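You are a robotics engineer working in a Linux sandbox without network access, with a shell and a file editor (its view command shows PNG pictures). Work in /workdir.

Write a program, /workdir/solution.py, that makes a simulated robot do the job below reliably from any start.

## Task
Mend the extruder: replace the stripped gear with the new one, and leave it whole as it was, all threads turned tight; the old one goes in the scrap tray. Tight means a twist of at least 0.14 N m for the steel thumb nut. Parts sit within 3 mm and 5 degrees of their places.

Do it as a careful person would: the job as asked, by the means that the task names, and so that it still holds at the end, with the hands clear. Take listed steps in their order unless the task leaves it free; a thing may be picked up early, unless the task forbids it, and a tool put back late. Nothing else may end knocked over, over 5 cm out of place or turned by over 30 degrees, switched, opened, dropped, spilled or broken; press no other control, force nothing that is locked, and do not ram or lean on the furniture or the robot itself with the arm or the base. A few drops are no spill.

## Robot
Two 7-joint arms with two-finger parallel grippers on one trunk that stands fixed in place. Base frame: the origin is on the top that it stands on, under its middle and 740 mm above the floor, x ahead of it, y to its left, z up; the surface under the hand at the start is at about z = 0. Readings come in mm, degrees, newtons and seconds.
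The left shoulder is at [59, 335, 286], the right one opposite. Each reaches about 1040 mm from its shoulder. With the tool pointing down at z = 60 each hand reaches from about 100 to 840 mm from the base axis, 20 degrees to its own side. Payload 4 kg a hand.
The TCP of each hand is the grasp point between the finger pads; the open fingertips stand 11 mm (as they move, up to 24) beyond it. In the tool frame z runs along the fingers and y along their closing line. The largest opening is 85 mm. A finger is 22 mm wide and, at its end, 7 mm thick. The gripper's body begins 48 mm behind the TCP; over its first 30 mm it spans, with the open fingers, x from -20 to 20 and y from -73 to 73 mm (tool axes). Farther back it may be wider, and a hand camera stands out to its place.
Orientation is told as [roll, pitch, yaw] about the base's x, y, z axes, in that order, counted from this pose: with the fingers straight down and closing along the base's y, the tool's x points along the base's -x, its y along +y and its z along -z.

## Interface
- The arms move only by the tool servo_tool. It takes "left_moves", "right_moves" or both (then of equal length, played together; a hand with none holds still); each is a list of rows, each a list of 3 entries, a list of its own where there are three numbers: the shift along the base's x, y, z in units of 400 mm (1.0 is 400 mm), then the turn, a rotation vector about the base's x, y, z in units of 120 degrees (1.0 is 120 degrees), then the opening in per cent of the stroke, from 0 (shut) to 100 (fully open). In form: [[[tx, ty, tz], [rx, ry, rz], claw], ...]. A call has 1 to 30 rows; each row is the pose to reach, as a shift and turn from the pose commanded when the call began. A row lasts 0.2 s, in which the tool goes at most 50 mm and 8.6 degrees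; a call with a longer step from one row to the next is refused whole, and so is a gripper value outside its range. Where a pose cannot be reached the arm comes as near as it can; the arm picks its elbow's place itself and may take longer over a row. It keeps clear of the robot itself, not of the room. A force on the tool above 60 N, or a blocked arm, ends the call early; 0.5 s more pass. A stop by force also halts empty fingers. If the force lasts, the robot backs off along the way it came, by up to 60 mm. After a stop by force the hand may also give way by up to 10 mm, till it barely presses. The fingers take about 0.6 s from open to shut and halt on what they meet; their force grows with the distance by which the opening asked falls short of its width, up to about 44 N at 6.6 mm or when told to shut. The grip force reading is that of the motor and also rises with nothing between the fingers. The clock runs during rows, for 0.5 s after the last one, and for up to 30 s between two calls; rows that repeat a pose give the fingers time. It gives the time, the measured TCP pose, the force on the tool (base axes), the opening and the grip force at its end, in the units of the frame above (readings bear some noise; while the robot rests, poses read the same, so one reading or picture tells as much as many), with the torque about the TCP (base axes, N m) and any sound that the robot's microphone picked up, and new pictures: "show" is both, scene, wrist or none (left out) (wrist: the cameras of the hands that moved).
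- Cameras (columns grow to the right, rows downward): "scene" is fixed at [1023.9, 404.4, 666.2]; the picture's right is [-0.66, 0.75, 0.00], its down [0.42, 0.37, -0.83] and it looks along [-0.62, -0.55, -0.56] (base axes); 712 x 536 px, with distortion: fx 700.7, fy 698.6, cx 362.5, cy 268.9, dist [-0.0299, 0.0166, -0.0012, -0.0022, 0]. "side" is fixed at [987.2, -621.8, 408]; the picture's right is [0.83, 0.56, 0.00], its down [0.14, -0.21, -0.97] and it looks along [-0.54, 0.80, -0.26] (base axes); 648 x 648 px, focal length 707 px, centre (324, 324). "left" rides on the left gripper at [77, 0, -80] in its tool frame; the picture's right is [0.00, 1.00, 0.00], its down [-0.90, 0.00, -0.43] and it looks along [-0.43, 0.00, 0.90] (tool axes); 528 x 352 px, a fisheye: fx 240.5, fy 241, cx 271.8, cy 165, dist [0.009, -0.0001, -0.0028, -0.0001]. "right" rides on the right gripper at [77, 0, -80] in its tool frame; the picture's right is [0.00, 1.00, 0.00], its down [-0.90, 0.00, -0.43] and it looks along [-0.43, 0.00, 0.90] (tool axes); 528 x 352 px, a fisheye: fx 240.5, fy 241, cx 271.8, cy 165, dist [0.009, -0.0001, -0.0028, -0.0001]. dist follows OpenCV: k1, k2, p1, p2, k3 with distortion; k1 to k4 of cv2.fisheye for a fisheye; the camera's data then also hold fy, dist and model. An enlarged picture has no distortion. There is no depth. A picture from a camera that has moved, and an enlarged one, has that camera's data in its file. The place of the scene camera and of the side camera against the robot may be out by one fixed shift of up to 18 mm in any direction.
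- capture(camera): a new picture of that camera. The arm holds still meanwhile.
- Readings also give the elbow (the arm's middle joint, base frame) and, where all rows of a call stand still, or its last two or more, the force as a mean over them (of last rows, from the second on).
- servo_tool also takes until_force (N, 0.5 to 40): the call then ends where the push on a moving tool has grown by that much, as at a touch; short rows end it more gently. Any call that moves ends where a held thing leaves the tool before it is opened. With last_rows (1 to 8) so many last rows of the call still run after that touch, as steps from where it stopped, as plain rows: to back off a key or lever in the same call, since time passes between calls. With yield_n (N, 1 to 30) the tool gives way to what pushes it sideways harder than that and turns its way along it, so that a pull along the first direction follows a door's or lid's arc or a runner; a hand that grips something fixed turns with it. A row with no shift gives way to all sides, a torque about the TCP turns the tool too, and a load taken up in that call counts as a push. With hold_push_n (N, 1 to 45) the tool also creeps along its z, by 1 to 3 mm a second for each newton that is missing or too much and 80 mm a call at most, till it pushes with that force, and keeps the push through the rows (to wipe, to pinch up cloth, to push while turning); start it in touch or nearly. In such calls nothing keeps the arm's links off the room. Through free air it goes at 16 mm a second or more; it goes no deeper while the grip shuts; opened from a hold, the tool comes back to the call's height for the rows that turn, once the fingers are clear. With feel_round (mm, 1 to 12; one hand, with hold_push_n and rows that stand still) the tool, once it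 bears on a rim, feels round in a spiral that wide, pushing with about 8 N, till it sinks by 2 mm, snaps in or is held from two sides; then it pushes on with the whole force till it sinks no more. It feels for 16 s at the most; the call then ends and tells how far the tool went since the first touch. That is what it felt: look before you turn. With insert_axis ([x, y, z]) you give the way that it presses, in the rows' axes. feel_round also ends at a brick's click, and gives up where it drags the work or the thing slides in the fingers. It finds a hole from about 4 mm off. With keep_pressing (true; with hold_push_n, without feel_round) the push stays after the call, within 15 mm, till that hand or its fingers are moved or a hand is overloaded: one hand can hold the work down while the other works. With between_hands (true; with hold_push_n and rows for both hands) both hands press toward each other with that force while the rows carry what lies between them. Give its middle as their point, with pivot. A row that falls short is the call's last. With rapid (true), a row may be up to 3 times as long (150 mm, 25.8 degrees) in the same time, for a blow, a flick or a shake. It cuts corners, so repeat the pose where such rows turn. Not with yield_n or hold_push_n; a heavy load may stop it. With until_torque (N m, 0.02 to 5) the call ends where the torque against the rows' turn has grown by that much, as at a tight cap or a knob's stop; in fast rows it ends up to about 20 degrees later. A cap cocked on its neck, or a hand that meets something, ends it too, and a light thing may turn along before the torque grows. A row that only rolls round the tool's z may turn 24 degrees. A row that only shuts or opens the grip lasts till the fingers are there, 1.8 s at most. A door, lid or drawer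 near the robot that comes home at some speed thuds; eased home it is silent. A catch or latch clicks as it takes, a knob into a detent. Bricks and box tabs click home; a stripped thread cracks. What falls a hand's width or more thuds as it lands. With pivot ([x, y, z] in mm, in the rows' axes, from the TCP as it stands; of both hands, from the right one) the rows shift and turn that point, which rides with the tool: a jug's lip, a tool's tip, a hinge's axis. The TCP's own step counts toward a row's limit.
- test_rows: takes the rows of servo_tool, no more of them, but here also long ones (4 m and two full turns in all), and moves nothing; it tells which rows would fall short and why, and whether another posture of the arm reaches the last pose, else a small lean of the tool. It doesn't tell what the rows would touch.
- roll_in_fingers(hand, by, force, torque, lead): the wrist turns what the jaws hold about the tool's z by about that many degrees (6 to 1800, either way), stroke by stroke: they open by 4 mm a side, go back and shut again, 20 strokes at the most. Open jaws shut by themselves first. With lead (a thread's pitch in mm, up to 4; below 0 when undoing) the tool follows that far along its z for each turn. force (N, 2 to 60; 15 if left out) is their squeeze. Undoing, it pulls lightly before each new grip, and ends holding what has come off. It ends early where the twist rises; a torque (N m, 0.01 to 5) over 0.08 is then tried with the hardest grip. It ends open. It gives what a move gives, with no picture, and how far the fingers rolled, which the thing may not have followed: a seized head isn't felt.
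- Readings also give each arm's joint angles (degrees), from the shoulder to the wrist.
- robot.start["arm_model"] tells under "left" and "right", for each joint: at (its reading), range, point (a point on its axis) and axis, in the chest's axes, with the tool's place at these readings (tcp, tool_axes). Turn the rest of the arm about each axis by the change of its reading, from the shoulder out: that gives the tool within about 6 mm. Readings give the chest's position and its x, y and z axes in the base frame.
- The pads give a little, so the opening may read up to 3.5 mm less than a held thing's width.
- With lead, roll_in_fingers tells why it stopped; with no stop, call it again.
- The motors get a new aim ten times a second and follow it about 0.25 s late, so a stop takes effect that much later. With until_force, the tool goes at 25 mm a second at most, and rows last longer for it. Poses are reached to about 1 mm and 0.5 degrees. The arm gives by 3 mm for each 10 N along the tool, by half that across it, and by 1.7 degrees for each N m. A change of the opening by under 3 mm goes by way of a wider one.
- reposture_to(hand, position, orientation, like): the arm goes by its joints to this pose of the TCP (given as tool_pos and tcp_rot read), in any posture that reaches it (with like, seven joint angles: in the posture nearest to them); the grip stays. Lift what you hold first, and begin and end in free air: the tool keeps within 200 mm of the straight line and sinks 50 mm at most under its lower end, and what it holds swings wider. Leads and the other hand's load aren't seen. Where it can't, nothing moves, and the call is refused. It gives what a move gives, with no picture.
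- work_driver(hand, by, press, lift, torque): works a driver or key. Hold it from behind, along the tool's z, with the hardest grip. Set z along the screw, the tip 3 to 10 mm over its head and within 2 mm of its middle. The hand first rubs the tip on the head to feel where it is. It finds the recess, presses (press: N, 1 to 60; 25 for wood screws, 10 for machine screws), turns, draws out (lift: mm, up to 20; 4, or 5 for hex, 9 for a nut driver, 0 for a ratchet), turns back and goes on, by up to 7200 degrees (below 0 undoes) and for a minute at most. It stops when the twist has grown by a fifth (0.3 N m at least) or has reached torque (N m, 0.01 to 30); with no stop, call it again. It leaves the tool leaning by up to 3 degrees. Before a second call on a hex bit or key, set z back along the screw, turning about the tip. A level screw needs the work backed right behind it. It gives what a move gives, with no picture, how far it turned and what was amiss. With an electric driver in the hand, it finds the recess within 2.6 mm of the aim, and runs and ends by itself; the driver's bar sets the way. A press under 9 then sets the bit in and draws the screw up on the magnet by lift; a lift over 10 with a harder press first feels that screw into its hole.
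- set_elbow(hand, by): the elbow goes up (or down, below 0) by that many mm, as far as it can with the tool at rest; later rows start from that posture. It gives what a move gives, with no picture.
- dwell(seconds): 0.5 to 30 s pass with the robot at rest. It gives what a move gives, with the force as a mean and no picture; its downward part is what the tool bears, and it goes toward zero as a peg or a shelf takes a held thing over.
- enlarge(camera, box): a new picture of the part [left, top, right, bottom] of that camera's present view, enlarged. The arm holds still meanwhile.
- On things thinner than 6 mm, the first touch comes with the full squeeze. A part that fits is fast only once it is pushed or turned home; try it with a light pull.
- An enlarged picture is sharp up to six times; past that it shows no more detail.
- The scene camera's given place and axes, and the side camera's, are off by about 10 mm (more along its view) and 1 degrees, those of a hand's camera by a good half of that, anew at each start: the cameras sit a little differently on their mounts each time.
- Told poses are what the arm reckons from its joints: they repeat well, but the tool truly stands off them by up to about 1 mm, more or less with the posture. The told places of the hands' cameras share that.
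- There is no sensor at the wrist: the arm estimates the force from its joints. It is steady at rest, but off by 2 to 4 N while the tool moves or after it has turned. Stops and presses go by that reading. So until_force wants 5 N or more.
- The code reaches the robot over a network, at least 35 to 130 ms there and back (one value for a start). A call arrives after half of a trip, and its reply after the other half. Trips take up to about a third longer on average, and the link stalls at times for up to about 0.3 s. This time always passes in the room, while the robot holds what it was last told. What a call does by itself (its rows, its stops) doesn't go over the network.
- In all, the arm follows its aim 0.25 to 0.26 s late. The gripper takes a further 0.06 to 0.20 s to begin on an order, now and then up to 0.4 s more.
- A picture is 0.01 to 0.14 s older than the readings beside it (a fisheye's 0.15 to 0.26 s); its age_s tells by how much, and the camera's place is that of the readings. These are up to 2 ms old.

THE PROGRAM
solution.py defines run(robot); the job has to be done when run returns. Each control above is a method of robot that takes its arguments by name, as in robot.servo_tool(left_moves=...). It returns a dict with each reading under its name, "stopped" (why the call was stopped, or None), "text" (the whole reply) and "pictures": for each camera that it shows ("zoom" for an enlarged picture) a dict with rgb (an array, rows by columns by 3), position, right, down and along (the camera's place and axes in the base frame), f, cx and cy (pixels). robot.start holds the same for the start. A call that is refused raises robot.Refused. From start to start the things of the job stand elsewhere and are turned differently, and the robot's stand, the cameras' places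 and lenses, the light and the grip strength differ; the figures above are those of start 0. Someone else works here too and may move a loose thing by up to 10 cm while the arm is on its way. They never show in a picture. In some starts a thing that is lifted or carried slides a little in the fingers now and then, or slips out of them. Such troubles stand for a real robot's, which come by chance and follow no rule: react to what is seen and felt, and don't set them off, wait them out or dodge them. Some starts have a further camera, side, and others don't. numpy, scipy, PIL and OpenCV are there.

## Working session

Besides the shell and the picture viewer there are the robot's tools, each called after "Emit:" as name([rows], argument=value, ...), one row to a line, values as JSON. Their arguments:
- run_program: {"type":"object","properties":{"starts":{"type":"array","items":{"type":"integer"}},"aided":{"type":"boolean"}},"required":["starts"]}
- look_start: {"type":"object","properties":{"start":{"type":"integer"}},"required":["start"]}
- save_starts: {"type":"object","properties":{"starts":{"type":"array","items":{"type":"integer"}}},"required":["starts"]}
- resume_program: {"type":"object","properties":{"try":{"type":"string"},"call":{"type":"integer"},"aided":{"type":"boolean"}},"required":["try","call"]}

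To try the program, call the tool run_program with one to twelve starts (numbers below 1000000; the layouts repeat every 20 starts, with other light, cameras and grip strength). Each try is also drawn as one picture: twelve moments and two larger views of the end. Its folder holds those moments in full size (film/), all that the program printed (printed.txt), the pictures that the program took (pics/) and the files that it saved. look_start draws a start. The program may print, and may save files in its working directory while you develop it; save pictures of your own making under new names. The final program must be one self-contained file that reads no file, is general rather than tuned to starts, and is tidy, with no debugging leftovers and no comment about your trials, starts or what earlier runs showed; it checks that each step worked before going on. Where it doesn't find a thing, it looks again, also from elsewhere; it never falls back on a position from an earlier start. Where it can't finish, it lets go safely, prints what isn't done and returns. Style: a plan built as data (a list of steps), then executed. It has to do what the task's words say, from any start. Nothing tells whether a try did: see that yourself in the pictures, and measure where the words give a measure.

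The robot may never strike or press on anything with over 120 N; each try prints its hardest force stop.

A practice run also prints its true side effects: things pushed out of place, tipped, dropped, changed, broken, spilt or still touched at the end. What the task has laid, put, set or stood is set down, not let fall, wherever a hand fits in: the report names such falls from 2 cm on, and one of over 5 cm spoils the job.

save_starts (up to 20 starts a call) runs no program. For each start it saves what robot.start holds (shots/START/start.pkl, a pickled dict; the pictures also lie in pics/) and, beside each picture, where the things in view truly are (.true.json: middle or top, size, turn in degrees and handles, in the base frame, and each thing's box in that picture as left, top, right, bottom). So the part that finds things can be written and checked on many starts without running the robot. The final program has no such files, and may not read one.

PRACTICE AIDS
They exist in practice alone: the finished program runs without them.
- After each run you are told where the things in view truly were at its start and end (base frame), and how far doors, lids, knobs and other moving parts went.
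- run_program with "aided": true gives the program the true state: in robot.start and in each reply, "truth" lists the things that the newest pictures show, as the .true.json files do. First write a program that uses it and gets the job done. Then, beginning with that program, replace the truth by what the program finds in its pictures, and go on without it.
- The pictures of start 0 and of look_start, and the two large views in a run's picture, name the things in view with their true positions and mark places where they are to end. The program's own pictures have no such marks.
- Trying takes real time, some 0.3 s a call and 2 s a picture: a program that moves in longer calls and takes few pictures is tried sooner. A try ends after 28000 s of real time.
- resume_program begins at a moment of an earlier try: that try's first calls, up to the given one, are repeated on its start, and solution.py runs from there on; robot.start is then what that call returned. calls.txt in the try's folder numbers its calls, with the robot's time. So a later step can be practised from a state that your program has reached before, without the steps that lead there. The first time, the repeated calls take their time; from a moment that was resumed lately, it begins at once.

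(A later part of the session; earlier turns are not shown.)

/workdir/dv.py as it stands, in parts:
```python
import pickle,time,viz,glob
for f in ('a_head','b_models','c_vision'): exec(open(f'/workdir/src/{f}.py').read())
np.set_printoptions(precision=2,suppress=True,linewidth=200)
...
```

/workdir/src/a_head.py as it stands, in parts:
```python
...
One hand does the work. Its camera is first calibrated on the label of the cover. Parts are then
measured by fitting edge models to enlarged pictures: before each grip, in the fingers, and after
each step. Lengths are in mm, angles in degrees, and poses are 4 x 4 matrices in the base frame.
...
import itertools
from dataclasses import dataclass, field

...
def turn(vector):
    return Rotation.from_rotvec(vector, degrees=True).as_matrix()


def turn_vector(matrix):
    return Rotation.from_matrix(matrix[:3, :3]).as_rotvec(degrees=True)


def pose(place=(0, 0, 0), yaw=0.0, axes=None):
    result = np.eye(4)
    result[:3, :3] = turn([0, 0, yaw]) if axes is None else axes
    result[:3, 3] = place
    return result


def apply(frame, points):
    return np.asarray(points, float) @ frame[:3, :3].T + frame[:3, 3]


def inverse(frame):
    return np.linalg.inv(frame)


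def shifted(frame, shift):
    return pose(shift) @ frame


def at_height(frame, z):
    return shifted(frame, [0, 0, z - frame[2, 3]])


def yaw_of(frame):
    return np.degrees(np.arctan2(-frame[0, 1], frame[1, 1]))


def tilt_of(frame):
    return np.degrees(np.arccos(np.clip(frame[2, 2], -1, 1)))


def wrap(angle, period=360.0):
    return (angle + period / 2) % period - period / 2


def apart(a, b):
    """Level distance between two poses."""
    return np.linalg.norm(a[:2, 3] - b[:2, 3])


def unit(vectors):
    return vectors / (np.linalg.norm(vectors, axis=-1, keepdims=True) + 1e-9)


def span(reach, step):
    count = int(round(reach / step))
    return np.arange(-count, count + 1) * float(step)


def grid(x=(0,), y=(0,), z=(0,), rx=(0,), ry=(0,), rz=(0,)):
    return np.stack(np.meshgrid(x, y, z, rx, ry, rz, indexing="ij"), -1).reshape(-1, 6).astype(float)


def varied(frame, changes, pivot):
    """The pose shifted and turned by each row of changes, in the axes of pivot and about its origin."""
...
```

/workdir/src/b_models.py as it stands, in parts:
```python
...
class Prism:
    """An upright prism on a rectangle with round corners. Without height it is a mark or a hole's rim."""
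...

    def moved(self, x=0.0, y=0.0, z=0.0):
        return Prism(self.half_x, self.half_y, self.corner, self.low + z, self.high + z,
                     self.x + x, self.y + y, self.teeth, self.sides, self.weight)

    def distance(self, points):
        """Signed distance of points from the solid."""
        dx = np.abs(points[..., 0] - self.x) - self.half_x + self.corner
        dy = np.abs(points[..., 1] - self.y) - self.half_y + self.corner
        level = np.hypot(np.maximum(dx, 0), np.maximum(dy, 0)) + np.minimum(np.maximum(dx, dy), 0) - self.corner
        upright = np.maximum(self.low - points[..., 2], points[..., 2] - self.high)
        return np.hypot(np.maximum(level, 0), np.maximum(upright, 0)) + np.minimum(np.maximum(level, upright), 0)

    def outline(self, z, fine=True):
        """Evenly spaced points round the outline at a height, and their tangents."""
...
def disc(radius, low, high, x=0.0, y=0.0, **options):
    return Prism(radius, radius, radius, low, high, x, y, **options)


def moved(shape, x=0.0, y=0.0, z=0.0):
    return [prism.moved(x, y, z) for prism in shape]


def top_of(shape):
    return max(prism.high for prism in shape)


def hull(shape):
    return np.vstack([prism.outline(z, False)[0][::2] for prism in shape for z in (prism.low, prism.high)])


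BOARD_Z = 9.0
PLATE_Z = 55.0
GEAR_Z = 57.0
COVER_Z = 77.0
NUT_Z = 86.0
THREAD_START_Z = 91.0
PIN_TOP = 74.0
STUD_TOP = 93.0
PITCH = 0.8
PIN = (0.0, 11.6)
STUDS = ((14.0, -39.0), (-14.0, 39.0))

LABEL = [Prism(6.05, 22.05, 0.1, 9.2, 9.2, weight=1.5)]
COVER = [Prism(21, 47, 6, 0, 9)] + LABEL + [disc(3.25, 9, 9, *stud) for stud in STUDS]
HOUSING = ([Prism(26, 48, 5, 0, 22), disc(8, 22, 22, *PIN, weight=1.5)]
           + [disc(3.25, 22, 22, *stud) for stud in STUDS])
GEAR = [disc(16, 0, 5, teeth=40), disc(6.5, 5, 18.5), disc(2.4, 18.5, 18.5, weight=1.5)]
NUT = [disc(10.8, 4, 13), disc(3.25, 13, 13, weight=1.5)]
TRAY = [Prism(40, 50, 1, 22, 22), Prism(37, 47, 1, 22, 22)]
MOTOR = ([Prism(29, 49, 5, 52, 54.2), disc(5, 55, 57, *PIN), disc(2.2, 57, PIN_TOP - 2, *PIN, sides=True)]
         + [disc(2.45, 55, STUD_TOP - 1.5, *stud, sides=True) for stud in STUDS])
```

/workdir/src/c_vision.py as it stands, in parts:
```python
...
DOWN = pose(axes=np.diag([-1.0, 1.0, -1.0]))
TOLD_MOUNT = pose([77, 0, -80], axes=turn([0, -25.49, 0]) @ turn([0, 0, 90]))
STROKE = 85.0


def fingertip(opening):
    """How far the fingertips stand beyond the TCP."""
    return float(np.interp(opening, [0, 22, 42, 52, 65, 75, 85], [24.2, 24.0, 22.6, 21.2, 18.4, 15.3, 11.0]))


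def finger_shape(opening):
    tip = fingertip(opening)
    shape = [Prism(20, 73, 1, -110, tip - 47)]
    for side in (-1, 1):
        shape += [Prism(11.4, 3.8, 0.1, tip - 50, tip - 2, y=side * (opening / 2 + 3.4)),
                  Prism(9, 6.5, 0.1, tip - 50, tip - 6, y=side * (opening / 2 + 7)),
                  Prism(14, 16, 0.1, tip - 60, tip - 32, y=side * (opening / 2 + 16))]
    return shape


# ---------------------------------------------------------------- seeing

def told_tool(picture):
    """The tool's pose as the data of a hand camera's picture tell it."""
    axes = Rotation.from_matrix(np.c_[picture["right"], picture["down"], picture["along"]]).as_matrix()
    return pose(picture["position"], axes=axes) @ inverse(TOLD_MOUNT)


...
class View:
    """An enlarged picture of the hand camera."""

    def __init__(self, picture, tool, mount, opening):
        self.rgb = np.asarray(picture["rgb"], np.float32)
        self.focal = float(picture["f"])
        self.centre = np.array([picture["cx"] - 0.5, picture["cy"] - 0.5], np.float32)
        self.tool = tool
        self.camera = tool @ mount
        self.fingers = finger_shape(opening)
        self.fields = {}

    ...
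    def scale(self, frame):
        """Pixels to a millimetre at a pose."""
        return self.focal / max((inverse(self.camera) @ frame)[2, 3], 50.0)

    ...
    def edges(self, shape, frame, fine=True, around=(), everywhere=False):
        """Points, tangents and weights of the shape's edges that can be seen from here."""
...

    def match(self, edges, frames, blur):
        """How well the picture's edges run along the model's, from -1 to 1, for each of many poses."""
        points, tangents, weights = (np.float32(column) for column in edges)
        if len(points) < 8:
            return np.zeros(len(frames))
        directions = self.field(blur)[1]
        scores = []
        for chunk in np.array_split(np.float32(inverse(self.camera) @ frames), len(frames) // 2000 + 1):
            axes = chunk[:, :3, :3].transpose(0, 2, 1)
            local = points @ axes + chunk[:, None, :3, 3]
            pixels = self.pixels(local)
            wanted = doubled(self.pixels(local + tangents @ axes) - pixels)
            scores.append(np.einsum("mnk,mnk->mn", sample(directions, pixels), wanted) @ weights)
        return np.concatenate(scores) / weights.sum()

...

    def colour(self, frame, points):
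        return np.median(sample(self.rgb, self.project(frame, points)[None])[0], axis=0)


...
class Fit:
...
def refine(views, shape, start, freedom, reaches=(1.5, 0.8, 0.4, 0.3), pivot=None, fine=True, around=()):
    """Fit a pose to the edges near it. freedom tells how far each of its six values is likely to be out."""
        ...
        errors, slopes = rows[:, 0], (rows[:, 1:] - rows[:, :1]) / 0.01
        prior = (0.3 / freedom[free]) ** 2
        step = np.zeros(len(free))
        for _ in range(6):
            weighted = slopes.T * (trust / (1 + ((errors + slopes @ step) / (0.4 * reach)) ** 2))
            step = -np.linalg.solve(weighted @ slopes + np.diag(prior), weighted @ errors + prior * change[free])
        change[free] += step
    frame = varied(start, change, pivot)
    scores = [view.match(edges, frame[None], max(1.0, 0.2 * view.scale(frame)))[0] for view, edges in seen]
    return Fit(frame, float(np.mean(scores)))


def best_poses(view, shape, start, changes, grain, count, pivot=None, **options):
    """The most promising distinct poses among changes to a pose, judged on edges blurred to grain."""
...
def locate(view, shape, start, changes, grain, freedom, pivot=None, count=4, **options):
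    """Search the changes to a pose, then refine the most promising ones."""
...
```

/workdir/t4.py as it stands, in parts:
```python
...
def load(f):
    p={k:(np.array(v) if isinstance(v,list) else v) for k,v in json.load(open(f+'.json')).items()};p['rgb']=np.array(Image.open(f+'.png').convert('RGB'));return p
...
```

View /workdir/pics/a.png

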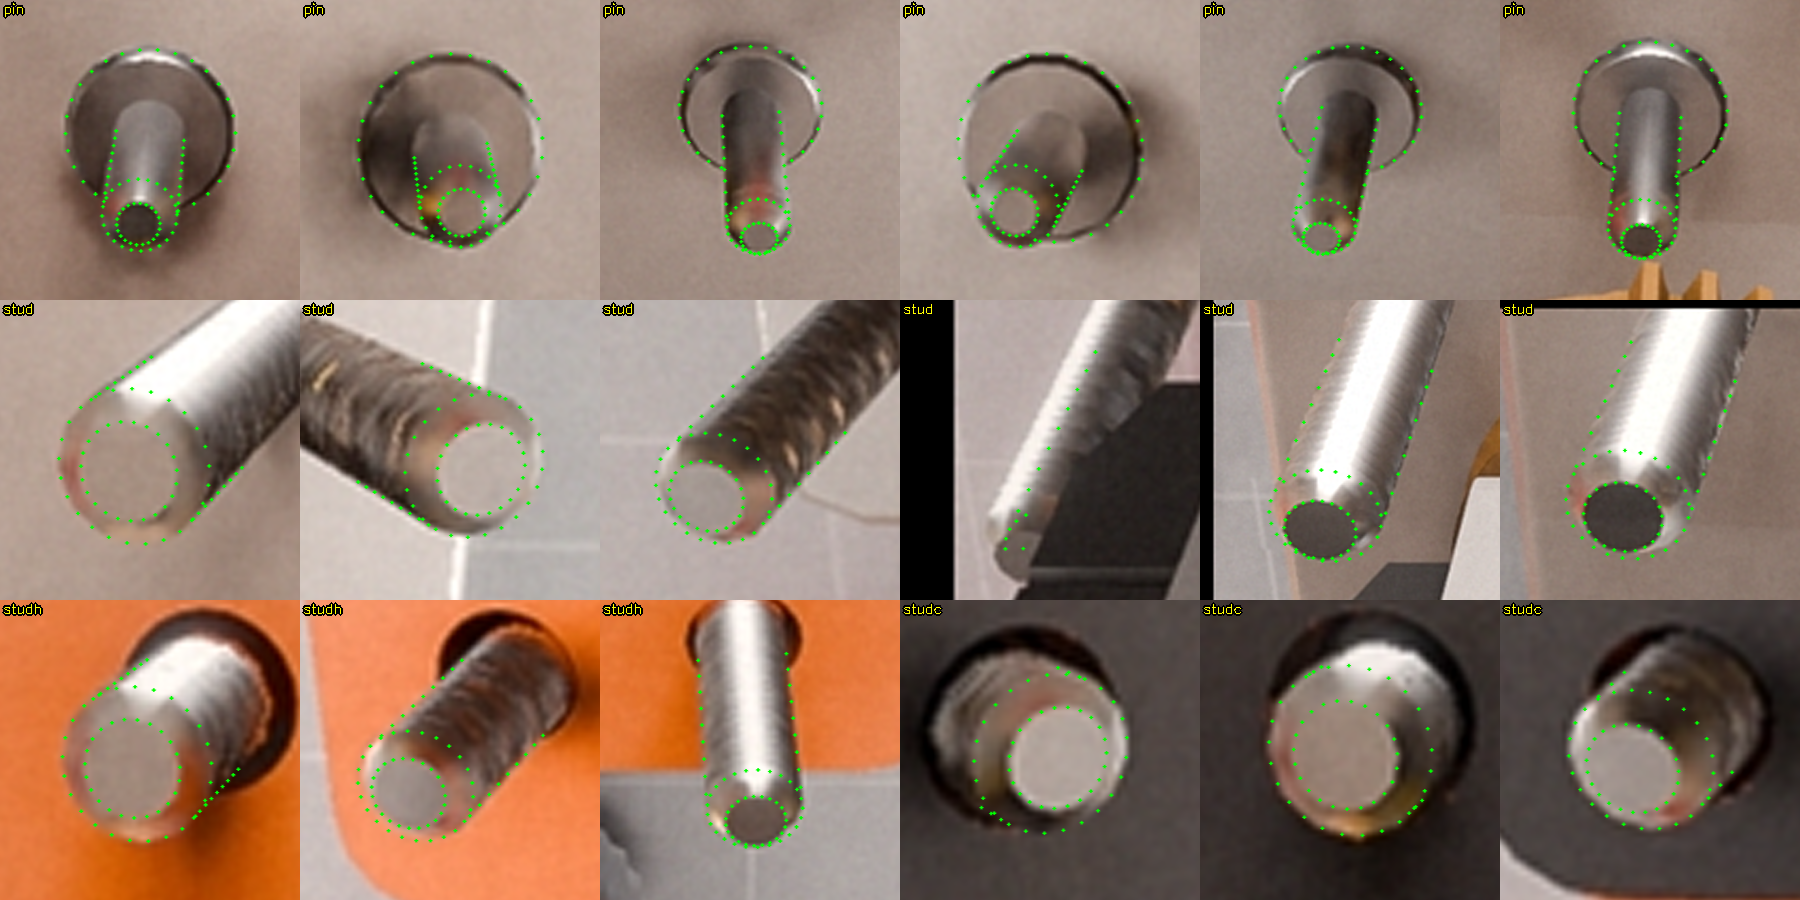

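```bash
cd /workdir && python - <<'E'
s=open('src/b_models.py').read()
s=s[:s.index('BOARD_Z = 9.0')]
s=s.replace('''def hull(shape):
    return np.vstack([prism.outline(z, False)[0][::2] for prism in shape for z in (prism.low, prism.high)])
''','''def hull(shape):
    return np.vstack([prism.outline(z, False)[0] for prism in shape for z in (prism.low, prism.high)])


def clearance(points, solids):
    """The least distance of points from any of the (shape, pose) pairs."""
    local = [(shape, apply(inverse(frame), points)) for shape, frame in solids]
    return min(prism.distance(near).min() for shape, near in local for prism in shape)
''')
s=s.replace('''    def moved(self, x=0.0, y=0.0, z=0.0):
        return Prism(self.half_x, self.half_y, self.corner, self.low + z, self.high + z,
                     self.x + x, self.y + y, self.teeth, self.sides, self.weight)

''','').replace('''def moved(shape, x=0.0, y=0.0, z=0.0):
    return [prism.moved(x, y, z) for prism in shape]
''','''def moved(shape, x, y):
    return [replace(prism, x=prism.x + x, y=prism.y + y) for prism in shape]
''')
s+='''BOARD_Z = 9.0
TRAY_FLOOR = 4.0
PLATE_Z = 55.0
GEAR_Z = 56.7
COVER_Z = 77.0
NUT_Z = 86.0
THREAD_START_Z = 91.0
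PIN_TOP = 73.8
STUD_TOP = 93.0
PITCH = 0.8
PIN = (0.0, 12.0)
STUDS = ((14.0, -39.0), (-14.0, 39.0))

# Edges as the camera sees them. A part's origin is the middle of its foot; the motor's lies on the table.
LABEL = [Prism(6.07, 22.07, 0.1, 9.2, 9.2, weight=1.5)]
COVER = [Prism(21, 47, 6, 0, 9)] + LABEL + [disc(3.25, 9, 9, *stud) for stud in STUDS]
HOUSING = ([Prism(26, 48, 5, 0, 22), disc(8.05, 22, 22, *PIN, weight=1.5)]
           + [disc(3.25, 22, 22, *stud) for stud in STUDS])
GEAR = [disc(16.1, 0, 5, teeth=40), disc(6.42, 5, 18.5), disc(2.38, 18.5, 18.5, weight=1.5)]
NUT = [disc(10.2, 4, 13), disc(3.42, 13, 13, weight=2.0)]
TRAY = [Prism(40, 50, 1, 22, 22), Prism(37, 47, 1, 22, 22)]
PIN_POST = [disc(2.05, 56.3, PIN_TOP - 1.5, sides=True), disc(1.15, PIN_TOP, PIN_TOP), disc(5.05, PLATE_Z, 56.3)]
STUD_POST = [disc(2.47, COVER_Z, STUD_TOP - 1, sides=True), disc(1.57, STUD_TOP, STUD_TOP, weight=1.5)]
MOTOR = ([Prism(29, 49, 5, 52, 54.2, weight=1.5)] + moved(PIN_POST, *PIN)
         + [prism for stud in STUDS for prism in moved(STUD_POST, *stud)])

# Solids that the hand keeps clear of.
BOARD = Prism(140, 230, 1, -500, 500)
MOTOR_BODY = ([Prism(30, 50, 3, 0, PLATE_Z), Prism(40, 40, 1, 0, 15, y=-10), disc(5.5, 0, 63, y=-10)]
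              + [disc(2.5, 0, STUD_TOP, *stud) for stud in STUDS])
TRAY_BODY = [wall for side in (-1, 1)
             for wall in (Prism(40, 2, 1, 0, 22, y=48 * side), Prism(2, 50, 1, 0, 22, x=38 * side))]
LEAFLET_BODY = [Prism(100, 260, 1, 0, z, x=-230 - 0.7 * z) for z in (30, 70, 110, 150, 190, 230, 270)]


@dataclass(eq=False)
class Part:
    name: str
    shape: list
    body: list
    period: float = 0.0         # it looks the same after this turn; 0 if round
    width: float = 0.0          # across the grip
    grip_z: float = 0.0         # the fingertips' height over its foot
    seat: tuple = None          # its place on the motor
    posts: tuple = ()           # the posts that it goes over
    frame: np.ndarray = None    # where it was last seen

    def top(self, frame=None):
        return apply(self.frame if frame is None else frame, [0, 0, top_of(self.shape)])


def list_parts():
    gear = dict(shape=GEAR, body=[disc(17, 0, 5), disc(6.5, 0, 18.5)], width=13, grip_z=6.8,
                seat=(*PIN, GEAR_Z), posts=(PIN,))
    nut = dict(shape=NUT, body=[disc(11, 0, 13)], width=22, grip_z=1.8)
    parts = [Part("motor", MOTOR, MOTOR_BODY, 360, seat=(0, 0, 0)),
             Part("old gear", **gear),
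             Part("new gear", **gear),
             Part("housing", HOUSING, [Prism(26, 59, 5, 0, 22)], 360, 52, 4.0, (0, 0, PLATE_Z), STUDS),
             Part("cover", COVER, COVER[:1], 180, 42, 1.6, (0, 0, COVER_Z), STUDS),
             Part("first nut", **nut, seat=(*STUDS[0], NUT_Z), posts=STUDS[:1]),
             Part("second nut", **nut, seat=(*STUDS[1], NUT_Z), posts=STUDS[1:]),
             Part("tray", TRAY, TRAY_BODY, 180)]
    return {part.name: part for part in parts}


'''
open('src/b_models.py','w').write(s)
s=open('src/a_head.py').read().replace('import dataclass, field','import dataclass, replace')
open('src/a_head.py','w').write(s)
E
cat > t9.py <<'E'
from dv import *
import json
for k in range(20):
    s=pickle.load(open(f'shots/{k}/start.pkl','rb'))
    tr=json.load(open(glob.glob(f'shots/{k}/pics/*scene*.true.json')[0]));tr=tr if isinstance(tr,list) else tr['things']
    E=[t for t in tr if 'cover' in t['name']][0]['centre']
    out=''
    for cam in ('scene','side'):
        if cam not in s['pictures']: continue
        p=s['pictures'][cam];t0=time.time()
        v=View(p,told_tool(p),TOLD_MOUNT,85);v.fingers=[]
        sh=COVER[:2]
        c=best_poses(v,sh,pose([560,0,77]),grid(span(200,4),span(300,4),rz=span(85,10)),4,8,everywhere=True)
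        F=[locate(v,sh,f.frame,grid(span(4,1),span(4,1),rz=span(6,2)),1.5,[3,3,0,0,0,3],count=1) for f in c]
        d=[np.linalg.norm(f.frame[:2,3]-E[:2]) for f in F]
        out+=' | %s '%cam+' '.join('%.2f/%.2f%s'%(a.score,f.score,'*%d'%x if x<45 else '') for a,f,x in list(zip(c,F,d))[:4])+' best %d %.1fs'%(d[np.argmax([f.score for f in F])],time.time()-t0)
    print(k,out)
E
python t9.py
```

```text
0  | scene 0.69/0.73*27 0.57/0.47*33 0.49/0.44 0.49/0.46 best 27 1.3s | side 0.75/0.68 0.74/0.66 0.73/0.62 0.73/0.69 best 193 1.0s
1  | scene 0.71/0.72*12 0.65/0.59 0.61/0.59 0.55/0.53*25 best 12 1.1s | side 0.81/0.81 0.79/0.80 0.79/0.78 0.78/0.76 best 248 1.0s
2  | scene 0.71/0.73*25 0.61/0.68 0.59/0.57 0.58/0.62*12 best 25 1.0s | side 0.69/0.72*5 0.66/0.60 0.65/0.60 0.64/0.60 best 5 1.5s
3  | scene 0.72/0.72*37 0.57/0.57*28 0.57/0.66 0.53/0.55*5 best 37 1.5s | side 0.70/0.64 0.68/0.63 0.67/0.59 0.67/0.74*20 best 20 1.5s
4  | scene 0.69/0.63*30 0.53/0.46 0.50/0.40 0.49/0.46 best 30 1.4s | side 0.71/0.66 0.70/0.61 0.69/0.66 0.68/0.63 best 233 1.0s
5  | scene 0.72/0.69 0.58/0.58 0.57/0.59 0.56/0.63 best 51 1.0s | side 0.67/0.59 0.65/0.59 0.64/0.57 0.64/0.59 best 236 1.1s
6  | scene 0.69/0.70*3 0.53/0.56*15 0.53/0.52 0.52/0.51*40 best 3 1.2s | side 0.72/0.66 0.71/0.66 0.71/0.74*6 0.70/0.63 best 6 1.3s
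7  | scene 0.78/0.82*15 0.56/0.81*17 0.53/0.50*38 0.53/0.54*24 best 15 1.3s | side 0.82/0.77 0.81/0.72 0.80/0.76 0.80/0.71 best 167 1.3s
8  | scene 0.73/0.72*8 0.62/0.52*19 0.54/0.72*8 0.53/0.45 best 8 1.1s | side 0.78/0.65 0.76/0.64 0.75/0.49 0.74/0.49 best 115 1.0s
9  | scene 0.74/0.81*14 0.56/0.55*26 0.52/0.51*25 0.51/0.56*36 best 14 1.0s | side 0.72/0.66 0.71/0.69*20 0.71/0.60 0.70/0.65 best 20 1.1s
10  | scene 0.68/0.71*30 0.57/0.54*19 0.54/0.71*30 0.51/0.47*19 best 30 1.1s | side 0.78/0.72 0.74/0.72 0.74/0.65 0.73/0.69 best 154 1.0s
11  | scene 0.72/0.71*24 0.58/0.58*19 0.56/0.59*13 0.47/0.48 best 24 1.0s | side 0.73/0.65 0.71/0.74*4 0.70/0.65 0.69/0.59 best 4 1.1s
12  | scene 0.80/0.84*9 0.60/0.57*7 0.55/0.50 0.54/0.72*7 best 9 1.4s | side 0.73/0.68*40 0.72/0.67 0.72/0.70 0.71/0.63 best 283 1.2s
13  | scene 0.70/0.70*11 0.56/0.57*4 0.54/0.59*9 0.53/0.50 best 11 1.1s | side 0.81/0.71 0.81/0.70 0.80/0.73 0.79/0.71 best 153 1.0s
14  | scene 0.68/0.69*18 0.59/0.54*26 0.58/0.69*18 0.56/0.69*18 best 18 1.0s | side 0.81/0.78 0.81/0.77 0.79/0.78 0.78/0.76 best 205 1.0s
15  | scene 0.70/0.70*37 0.61/0.68 0.59/0.55*27 0.57/0.56 best 37 1.0s | side 0.79/0.71 0.79/0.71*24 0.76/0.71 0.76/0.74 best 240 1.0s
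16  | scene 0.76/0.80*32 0.68/0.65*43 0.57/0.61 0.53/0.56 best 32 1.0s | side 0.74/0.67 0.74/0.62 0.73/0.66 0.71/0.59 best 21 1.0s
17  | scene 0.71/0.71*9 0.54/0.52*21 0.52/0.71*8 0.48/0.45*20 best 8 1.0s | side 0.75/0.76*2 0.73/0.61 0.70/0.64 0.69/0.61 best 2 1.0s
18  | scene 0.71/0.74*12 0.62/0.62*3 0.59/0.70*13 0.54/0.60*11 best 12 1.0s | side 0.70/0.65 0.68/0.77*4 0.68/0.59 0.67/0.65 best 4 1.0s
19  | scene 0.79/0.83*17 0.59/0.57*5 0.53/0.67*18 0.52/0.51 best 17 1.0s | side 0.70/0.66*14 0.70/0.68 0.69/0.67 0.69/0.67 best 235 1.0s
```

```bash
cd /workdir && python - <<'E'
s=open('src/c_vision.py').read()
a=s.index('def fingertip');b=s.index('# ---------------------------------------------------------------- seeing')
s=s[:s.index('STROKE = 85.0')]+'''STROKE = 85.0
WRIST = 309.5
ARM_LENGTH = 715.0
YAW_LOW, YAW_HIGH = -310.0, 25.0
WORK_YAW = -90.0


def hand_pose(place, yaw, lean=(0, 0, 0)):
    return pose(place, axes=turn(lean) @ turn([0, 0, yaw])) @ DOWN


def yaw_and_lean(tool):
    """The inverse of hand_pose, with the yaw in the wrist's range."""
    up = -tool[:3, 2]
    lean = unit(np.cross([0, 0, 1], up)) * np.degrees(np.arccos(np.clip(up[2], -1, 1)))
    middle = (YAW_LOW + YAW_HIGH) / 2
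    return middle + wrap(yaw_of(turn(lean).T @ tool[:3, :3]) - middle), lean


'''+s[a:b].replace('''def finger_shape(opening):
''','''def finger_shape(opening):
    """What hides things from the hand's camera."""
''')+'''def hand_points(opening):
    """Points on the fingers, the gripper's body and the camera, in the tool frame."""
    return hull(finger_shape(opening)[1:] + [Prism(20, 73, 1, -78, -48), Prism(40, 25, 1, -105, -62, x=60)])


'''+s[b:]
s=s.replace('''    """An enlarged picture of the hand camera."""

    def __init__(self, picture, tool, mount, opening):''','''    """A picture without distortion, with the pose of its camera."""

    def __init__(self, picture, tool, mount=TOLD_MOUNT, fingers=()):''').replace('self.fingers = finger_shape(opening)','self.fingers = fingers')
s=s.replace('''        return np.concatenate(scores) / weights.sum()''','''        return np.concatenate(scores) / max(weights.sum(), least)''').replace('def match(self, edges, frames, blur):','def match(self, edges, frames, blur, least=0.0):')
s=s.replace('''    scores = [view.match(edges, frame[None], max(1.0, 0.2 * view.scale(frame)))[0] for view, edges in seen]
''','''    least = 0.4 * views[0].edges(shape, frame, fine, everywhere=True)[2].sum()
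    scores = [view.match(edges, frame[None], max(1.0, 0.2 * view.scale(frame)), least)[0] for view, edges in seen]
''')
s=s.replace('''    def colour(self''','''    def ray(self, point):
        """A pose at the point whose z axis runs toward the camera."""
        toward = unit(self.camera[:3, 3] - point)
        return pose(point, axes=turn(unit(np.cross([0, 0, 1], toward)) * np.degrees(np.arccos(toward[2]))))

    def colour(self''')
open('src/c_vision.py','w').write(s)
E
cat > src/d_arm.py <<'E'
# ---------------------------------------------------------------- the arm

class Trouble(Exception):
    """Something did not go as it was meant to."""


STILL = (np.zeros(3), np.zeros(3))


class Arm:
    """One arm with its gripper and its camera."""

    def __init__(self, robot, hand):
        self.robot, self.hand = robot, hand
        self.shoulder = np.add(robot.start["chest position"], robot.start["arm_model"][hand]["point"][1])
        self.lens = robot.start["pictures"][hand]
        self.mount = TOLD_MOUNT
        self.picture_offset = np.zeros(3)
        self.claw = STROKE
        self.read(robot.dwell(seconds=0.5))
        self.aim = self.tool

    def read(self, reply):
        axes = Rotation.from_euler("xyz", reply[self.hand + "_tcp_rot"], degrees=True).as_matrix()
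        self.tool = pose(reply[self.hand + "_tool_pos"], axes=axes) @ DOWN
        self.opening = reply[self.hand + "_opening"]
        return reply

    def play(self, steps, **options):
        """Play (shift, turn) rows. Tells why they were stopped, if they were."""
        rows = [[(shift / 400).tolist(), (vector / 120).tolist(), 100 * self.claw / STROKE] for shift, vector in steps]
        stopped = self.read(self.robot.servo_tool(**{self.hand + "_moves": rows}, **options))["stopped"]
        shift, vector = steps[-1]
        self.aim = self.tool if stopped else pose(self.aim[:3, 3] + shift, axes=turn(vector) @ self.aim[:3, :3])
        return stopped

    def slide(self, goal, pace, **options):
        """Go straight to a pose by so many mm a row, and come to rest."""
        while True:
            shift, vector = goal[:3, 3] - self.aim[:3, 3], turn_vector(goal @ inverse(self.aim))
            count = int(max(np.linalg.norm(shift) / pace, np.linalg.norm(vector) / 8.3)) + 1
            steps = [(shift * row / count, vector * row / count) for row in range(1, min(count, 28) + 1)]
            stopped = self.play(steps + steps[-1:] * 2, **options)
            if stopped or count <= 28:
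                return stopped

    def roll(self, angle, rise=0.0, claw=None):
        """Set the fingers, if asked to; then turn about the tool's own axis, anticlockwise as seen from above."""
        first = [] if claw in (None, self.claw) else [STILL]
        self.claw = self.claw if claw is None else claw
        up = -self.aim[:3, 2]
        shares = np.linspace(0, 1, int(abs(angle) / 23.95) + 2)[1:]
        return self.play(first + [(up * rise * share, up * angle * share) for share in shares])

    def grip(self, opening):
        self.claw = opening
        self.play([STILL])

    def move(self, goal, pace=40.0):
        """Go to a pose through free air."""
        swing = yaw_and_lean(goal)[0] - yaw_and_lean(self.aim)[0]
        stopped = abs(swing) > 50 and self.roll(swing) or self.slide(goal, pace)
        if stopped or np.linalg.norm(self.tool[:3, 3] - goal[:3, 3]) > 5:
            self.aim = self.tool
            raise Trouble(f"a move was cut short ({stopped or 'out of reach'})")
        drift = np.r_[self.tool[:3, 3] - goal[:3, 3], turn_vector(self.tool @ inverse(goal))]
        self.aim = varied(goal, 0.6 * drift, pose(goal[:3, 3]))

    def reaches(self, tool):
        return np.linalg.norm(apply(tool, [0, 0, -WRIST]) - self.shoulder) <= ARM_LENGTH

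    def leaned(self, tool, angle, about):
        """The pose with the wrist leaned toward the shoulder, about a point."""
        axis = unit(np.cross([0, 0, 1], self.shoulder - about))
        return varied(tool, np.r_[0, 0, 0, axis * angle], pose(about))

    def look(self, points, margin):
        """An enlarged view of the points, with a margin round them."""
        local = apply(inverse(self.tool @ self.mount), points)
        angles = np.arctan2(np.linalg.norm(local[:, :2], axis=1), local[:, 2])
        pixels = unit(local[:, :2]) * angles[:, None] * self.lens["f"] + [self.lens["cx"], self.lens["cy"]]
        size = np.array(self.lens["rgb"].shape[1::-1])
        half = np.ptp(pixels, axis=0).max() / 2 + margin * self.lens["f"] / np.linalg.norm(local.mean(0))
        half = int(np.clip(half, 44, size.min() // 2))
        middle = np.clip((pixels.min(0) + pixels.max(0)) / 2, half, size - half).astype(int)
        box = [*(middle - half).tolist(), *(middle + half).tolist()]
        picture = self.robot.enlarge(camera=self.hand, box=box)["pictures"]["zoom"]
        return View(picture, shifted(told_tool(picture), self.picture_offset), self.mount, finger_shape(self.opening))


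E
cat > src/e_bench.py <<'E'
# ---------------------------------------------------------------- finding and handling parts

SEEN = 0.4          # the least score of a part that is really there
HIGH_Z = 285.0      # the hand clears everything on the table at this height,
CRUISE_Z = 112.0    # and everything on the board at this one
TOUCH = 6.0
LEVEL = np.array([1, 1, 0, 0, 0, 1])


class Bench:
    """What is known of the parts, and the ways to find, pick up and put down any of them."""

    def __init__(self, robot):
        self.robot = robot
        self.arm = Arm(robot, "right")
        self.parts = list_parts()
        self.motor, self.tray = self.parts["motor"], self.parts["tray"]
        self.cruise_z = HIGH_Z
        self.held = None
        self.hold = None        # the held part's pose in the tool frame

    # ---- where things are

    def seat_of(self, part):
        return self.motor.frame @ pose(part.seat)

    def seated(self, part, play=1.6):
        if part.seat is None or part.frame is None or part is self.held or self.motor.frame is None:
            return False
        seat = self.seat_of(part)
        return apart(part.frame, seat) < 3 and abs(part.frame[2, 3] - seat[2, 3]) < play and tilt_of(part.frame) < 3

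    def in_tray(self, frame):
        if self.tray.frame is None:
            return False
        x, y, z = (inverse(self.tray.frame) @ frame)[:3, 3]
        return abs(x) < 25 and abs(y) < 35 and z < TRAY_FLOOR + 5

    def others(self, part):
        return [other for other in self.parts.values()
                if other not in (part, self.held) and other.frame is not None]

    def obstacles(self, part, beneath=0.0):
        """The solids to keep clear of, but for the parts that end below a height."""
        solids = [(other.body, other.frame) for other in self.others(part) if other.top()[2] > beneath]
        return solids + [(LEAFLET_BODY, pose(self.motor.frame[:3, 3]))]

    def screens(self, part):
        """What may hide some of a part."""
        return [(other.body, other.frame) for other in self.others(part) if self.seated(other)]

    def floors(self, part, frame):
        """The heights at which a part may rest near a pose."""
        if self.motor.frame is None or part.seat and apart(frame, self.seat_of(part)) < 6 or part is self.motor:
            return [part.seat[2]]
        if part is not self.tray and self.in_tray(at_height(frame, 0)):
            return [self.tray.frame[2, 3] + TRAY_FLOOR, BOARD_Z]
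        return [BOARD_Z, 0.0]

    # ---- moving about

    def load_points(self, opening):
        """Points on the hand and on what it holds, in the tool frame."""
        points = hand_points(opening)
        return np.vstack([points, apply(self.hold, hull(self.held.body))]) if self.held else points

    def raised(self, tool):
        """The pose lifted till the hand and its load clear the other things."""
        lowest = apply(tool, self.load_points(0))[:, 2].min()
        return shifted(tool, [0, 0, max(0.0, self.cruise_z - lowest)])

    def rise(self):
        goal = self.raised(self.arm.aim)
        if goal[2, 3] > self.arm.aim[2, 3] + 2:
            self.arm.move(goal, 25)

    def travel(self, tool):
        """Go over the other things to a place above a pose."""
        self.rise()
        self.arm.move(self.raised(tool))

    def stand_over(self, point, yaw, back, height=0.0):
        """Bring the camera over a point: the hand stands back from it by so much, and leans if it must."""
        tool = self.raised(hand_pose(point + [0, 0, height], yaw) @ pose([-back, 0, 0]))
        for angle in range(0, 50, 3):
            goal = self.raised(self.arm.leaned(tool, angle, point))
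            if self.arm.reaches(goal):
                return self.travel(goal)
        raise Trouble("a place is out of reach")

    def easiest(self, tools, opening, obstacles):
        """Of several poses for the hand, the number of the one that has room and is easiest for the arm."""
        points = hand_points(opening)
        costs = np.full(len(tools), np.inf)
        for number, tool in enumerate(tools):
            yaw, lean = yaw_and_lean(tool)
            effort = abs(yaw - WORK_YAW) / 40 + np.linalg.norm(lean) / 2
            if effort - 10 < costs.min() and -280 < yaw < 5 and self.arm.reaches(self.raised(tool)):
                room = clearance(apply(tool, points), obstacles)
                costs[number] = effort - min(room, 10) if room > 1 else np.inf
        if np.isinf(costs.min()):
            raise Trouble("there is no room for the hand")
        return int(costs.argmin())

    # ---- finding parts

    def look_at(self, part, frame, margin=12.0):
        return self.arm.look(apply(frame, hull(part.shape)), margin)

    def fit_near(self, view, part, guess, reach, tilts=False):
        """The part as one view shows it, within reach of a guess."""
        around = self.screens(part)
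        grain = float(np.clip(reach / 8, 0.7, 2.0))
        turns = span(max(3, reach / 2), 1.5) if part.period else [0]
        if part.period == 360 and reach > 5:
            turns = np.r_[turns, turns + 180]
        freedom = np.array([3, 3, 6, 4, 4, 3]) if tilts else 3 * LEVEL
        changes = grid(span(reach, grain), span(reach, grain), rz=turns)
        fit = locate(view, part.shape, guess, changes, grain, freedom, fine=False, around=around)
        fits = [fit]
        if tilts:
            changes = grid(span(5, 1), span(5, 1), rx=span(28, 4), ry=span(28, 4))
            fits.append(locate(view, part.shape, fit.frame, changes, 1.0, freedom, fine=False, around=around))
        if part.shape is GEAR:
            changes = grid(span(0.8, 0.4), span(0.8, 0.4), rz=span(4, 1))
            fits = [locate(view, GEAR, fit.frame, changes, 0.6, freedom, count=2, around=around) for fit in fits]
        return best_fit(fits)

    def is_other(self, view, part, frame):
        """Whether what was seen is another part of the same shape."""
        if part.shape is GEAR:
            red, _, blue = view.colour(frame, disc(11.5, 0, 5).outline(5)[0])
            if part.name == "new gear" and blue < 0.55 * red:
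                return True
        return any(other.shape is part.shape and apart(other.frame, frame) < 8 for other in self.others(part))

    def measure(self, part, guess, yaw=WORK_YAW):
        """Look at a part from above and aslant, near a guess. Tells whether it is there."""
        self.stand_over(part.top(guess), yaw, 55)
        above = self.look_at(part, guess)
        fit = self.fit_near(above, part, guess, 10, tilts=True)
        if fit.score < 0.8 * SEEN or self.is_other(above, part, fit.frame):
            return False
        self.stand_over(part.top(guess), yaw, 0)
        aslant = self.look_at(part, fit.frame)
        around = self.screens(part)
        depths = best_poses(aslant, part.shape, fit.frame, grid(z=span(30, 0.5)), 0.8, 3,
                            above.ray(part.top(fit.frame)), around=around)
        fit = best_fit([refine([above, aslant], part.shape, depth.frame, [3, 3, 5, 4, 4, 3], around=around)
                        for depth in depths])
        floor = min(self.floors(part, fit.frame), key=lambda z: abs(z - fit.frame[2, 3]))
        if abs(floor - fit.frame[2, 3]) < 1.6 and tilt_of(fit.frame) < 6:
            level = pose([*part.top(fit.frame)[:2], floor], yaw_of(fit.frame))
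            fit.frame = refine([above], part.shape, level, 3 * LEVEL, around=around).frame
        if fit.score >= SEEN:
            part.frame = fit.frame
        return fit.score >= SEEN

    def spot(self, view, part, middle):
        """Look for a part all over a wide view, and then closely at the likely places."""
        grain = float(np.clip(part.shape[0].half_y / 9, 1.5, 5))
        turns = np.arange(0, part.period, 8) if part.period else [0]
        changes = grid(span(125, grain), span(125, grain), rz=turns)
        likely = best_poses(view, part.shape, middle, changes, grain, 8, fine=False, everywhere=True)
        fits = [self.fit_near(view, part, fit.frame, grain) for fit in likely]
        fits = [fit for fit in fits if fit.score > 0.5 * SEEN and not self.is_other(view, part, fit.frame)]
        for fit in sorted(fits, key=lambda fit: -fit.score)[:2]:
            close = self.look_at(part, fit.frame)
            fit = self.fit_near(close, part, fit.frame, 8, tilts=True)
            if fit.score > 0.9 * SEEN and not self.is_other(close, part, fit.frame):
                return fit.frame
        return None

    def search(self, part, stations):
        """Look for a part from several (place, yaw) stations, in three wide views from each."""
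        corners = hull([disc(125, 0, 0)])
        for place, yaw in stations:
            for side in (0, -170, 170):
                middle = pose(place, yaw) @ pose([0, side, 0])
                self.stand_over(np.array(place, float), yaw, 35, 200)
                frame = self.spot(self.arm.look(apply(middle, corners), 0), part, middle)
                if frame is not None:
                    yield frame, yaw

    def find(self, part):
        """Measure a part where it was last seen; if it is not there, search the board for it."""
        last = part.frame
        if last is not None and self.measure(part, last):
            return
        floor = part.seat[2] if self.seated(part) else BOARD_Z
        middle = at_height(self.motor.frame, floor)[:3, 3]
        stations = [(middle + [x, y, 0], yaw)
                    for x, y, yaw in ((85, 0, -180), (-70, 0, 0), (0, 140, -90), (0, -140, -270))]
        if last is not None:
            stations = [(at_height(last, floor)[:3, 3], yaw) for yaw in (WORK_YAW, WORK_YAW - 120)] + stations
        if not any(self.measure(part, frame, yaw) for frame, yaw in self.search(part, stations)):
            raise Trouble(f"the {part.name} is not to be seen")

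    # ---- handling parts

    def pick(self, part):
        """Close the fingers on a part that has just been measured. Tells whether it sits square in them."""
        opening = part.width + 14
        depth = fingertip(part.width)
        yaws = np.arange(0, 360, 15) - yaw_of(part.frame) if part.period == 0 else (-90, 90)
        grips = [pose([0, 0, part.grip_z + 11 * abs(np.sin(np.radians(pitch)))], yaw)
                 @ pose(axes=turn([0, pitch, 0])) @ DOWN @ pose([0, 0, -depth])
                 for pitch in (0, -8, 8, -16, 16, -24, 24, -32, 32) for yaw in yaws]
        obstacles = self.obstacles(part, part.frame[2, 3] + 1)
        grip = grips[self.easiest([part.frame @ grip for grip in grips], opening, obstacles)]
        gap = top_of(part.shape) - part.grip_z + 5
        self.arm.claw = opening
        for back in (gap, 0):
            goal = part.frame @ grip @ pose([0, 0, -back])
            if back:
                self.travel(goal)
                self.arm.move(goal, 20)
            elif self.feel(goal, 4) > 1.5:
                raise Trouble(f"the fingers met something on their way to the {part.name}")
            fit = self.fit_near(self.look_at(part, part.frame, 6), part, part.frame, 3)
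            if fit.score < 0.8 * SEEN:
                raise Trouble(f"the {part.name} is no longer where it was")
            if part.period == 0:
                grip = pose(yaw=wrap(yaw_of(part.frame) - yaw_of(fit.frame))) @ grip
            part.frame = fit.frame
        self.arm.slide(part.frame @ grip, 4)
        self.arm.grip(0)
        self.held, self.hold = part, inverse(self.arm.tool) @ part.frame
        if not self.holding():
            raise Trouble(f"the fingers did not get the {part.name}")
        view = self.look_at(part, part.frame, 6)
        self.hold = inverse(view.tool) @ self.fit_near(view, part, part.frame, 2).frame
        return tilt_of(part.frame) < 1 and tilt_of(grip @ DOWN) < 1

    def holding(self):
        return self.held is not None and abs(self.arm.opening - self.held.width) < 4

    def slid(self):
        """Look at the held part. Tells whether it has moved in the fingers."""
        part = self.held
        if not self.holding():
            raise Trouble(f"the {part.name} has slipped out of the fingers")
        view = self.look_at(part, self.arm.tool @ self.hold, 8)
        expected = view.tool @ self.hold
        still = refine([view], part.shape, expected, 0.3 * LEVEL, (0.5, 0.3))
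        changes = grid(span(9, 0.75), z=span(9, 0.75), ry=span(21, 3 if part.period == 0 else 1.5))
        pivot = pose(part.top(expected), axes=view.tool[:3, :3])
        free = locate(view, part.shape, expected, changes, 0.8, [2, 0.3, 2, 0, 3, 1], pivot)
        if apart(still.frame, expected) < 0.5 and still.score > free.score - 0.1:
            return False
        if free.score < 0.7 * SEEN:
            raise Trouble(f"the {part.name} cannot be made out in the fingers")
        self.hold = inverse(view.tool) @ free.frame
        return True

    def feel(self, goal, pace, beyond=0.0):
        """Go gently to a pose, or a little beyond it, and stop at a touch. Tells how far short the tool is."""
        way = unit(goal[:3, 3] - self.arm.aim[:3, 3])
        for _ in range(4):
            before = self.arm.tool
            stopped = self.arm.slide(shifted(goal, way * beyond), pace, until_force=TOUCH)
            short = (goal[:3, 3] - self.arm.tool[:3, 3]) @ way
            if not stopped or short < 1 or (self.arm.tool[:3, 3] - before[:3, 3]) @ way < 1:
                break
        return short

    def let_go(self):
        part = self.held
        part.frame = self.arm.tool @ self.hold
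        self.arm.grip(part.width + 12)
        self.held = None
        self.arm.slide(self.arm.aim @ pose([0, 0, -top_of(part.shape)]), 10)
        self.rise()

    def put_down(self, places, slack):
        """Set the held part down at the easiest of some poses, whose floor may be lower by slack."""
        part = self.held
        for _ in range(4):
            tools = [self.arm.leaned(place @ inverse(self.hold), angle, place[:3, 3])
                     for angle in range(0, 30, 4) for place in places]
            points = self.load_points(part.width)
            tools = [shifted(tool, [0, 0, places[0][2, 3] - apply(tool, points)[:, 2].min()]) for tool in tools]
            goal = tools[self.easiest(tools, part.width + 12, self.obstacles(part))]
            if apart(goal, self.arm.aim) > 15:
                self.travel(goal)
            self.arm.move(shifted(goal, [0, 0, 34]), 20)
            if not self.slid():
                break
        if self.feel(goal, 4, slack) > 5:
            raise Trouble(f"something is in the way of the {part.name}")
        if not self.holding():
            raise Trouble(f"the {part.name} has slipped out of the fingers")
        self.let_go()

    def level_pose(self, place, hand_yaw):
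        """The held part's pose, level at a place, for a yaw of the hand."""
        return pose(place, yaw_of(hand_pose(place, hand_yaw) @ self.hold))

    def lay_aside(self):
        """Set the held part down on the nearest free piece of the board."""
        part = self.held
        hand_yaw = yaw_and_lean(self.arm.aim)[0] if part.period else WORK_YAW
        obstacles = self.obstacles(part)
        outline, points = hull(part.body), self.load_points(part.width + 14)
        tops = np.array([at_height(other.frame, BOARD_Z)[:3, 3] for other in self.others(part)])
        offsets = sorted(grid(span(120, 10), span(210, 10), [BOARD_Z])[:, :3], key=np.linalg.norm)
        for room, offset in itertools.product((24, 14, 6), offsets):
            place = self.level_pose(self.motor.frame[:3, 3] * [1, 1, 0] + offset, hand_yaw)
            tool = place @ inverse(self.hold)
            if (BOARD.distance(apply(inverse(self.motor.frame) @ place, outline)).max() < -room
                    and self.arm.reaches(shifted(tool, [0, 0, 140]))
                    and clearance(tops, [(part.body, place)]) > room + 10 and not self.in_tray(place)
                    and clearance(apply(tool, points), obstacles) > room):
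                return self.put_down([place], 1.5)
        raise Trouble(f"there is no free place for the {part.name}")

    def free_hand(self):
        """After trouble: set down what is still held, and bring the open hand up."""
        part = self.held
        if part is not None:
            part.frame = self.arm.tool @ self.hold
            on_posts = part.seat and apart(part.frame, self.seat_of(part)) < 5 and part.frame[2, 3] < STUD_TOP - 1
            if not self.holding():
                self.held = None
                if not on_posts:
                    part.frame = pose([*part.frame[:2, 3], BOARD_Z], yaw_of(part.frame))
            elif on_posts:
                self.let_go()
            else:
                self.rise()
                self.lay_aside()
        self.rise()


E
cat > src/f_job.py <<'E'
# ---------------------------------------------------------------- the job

SWING = YAW_HIGH - YAW_LOW
TIGHT_TORQUE = 0.3
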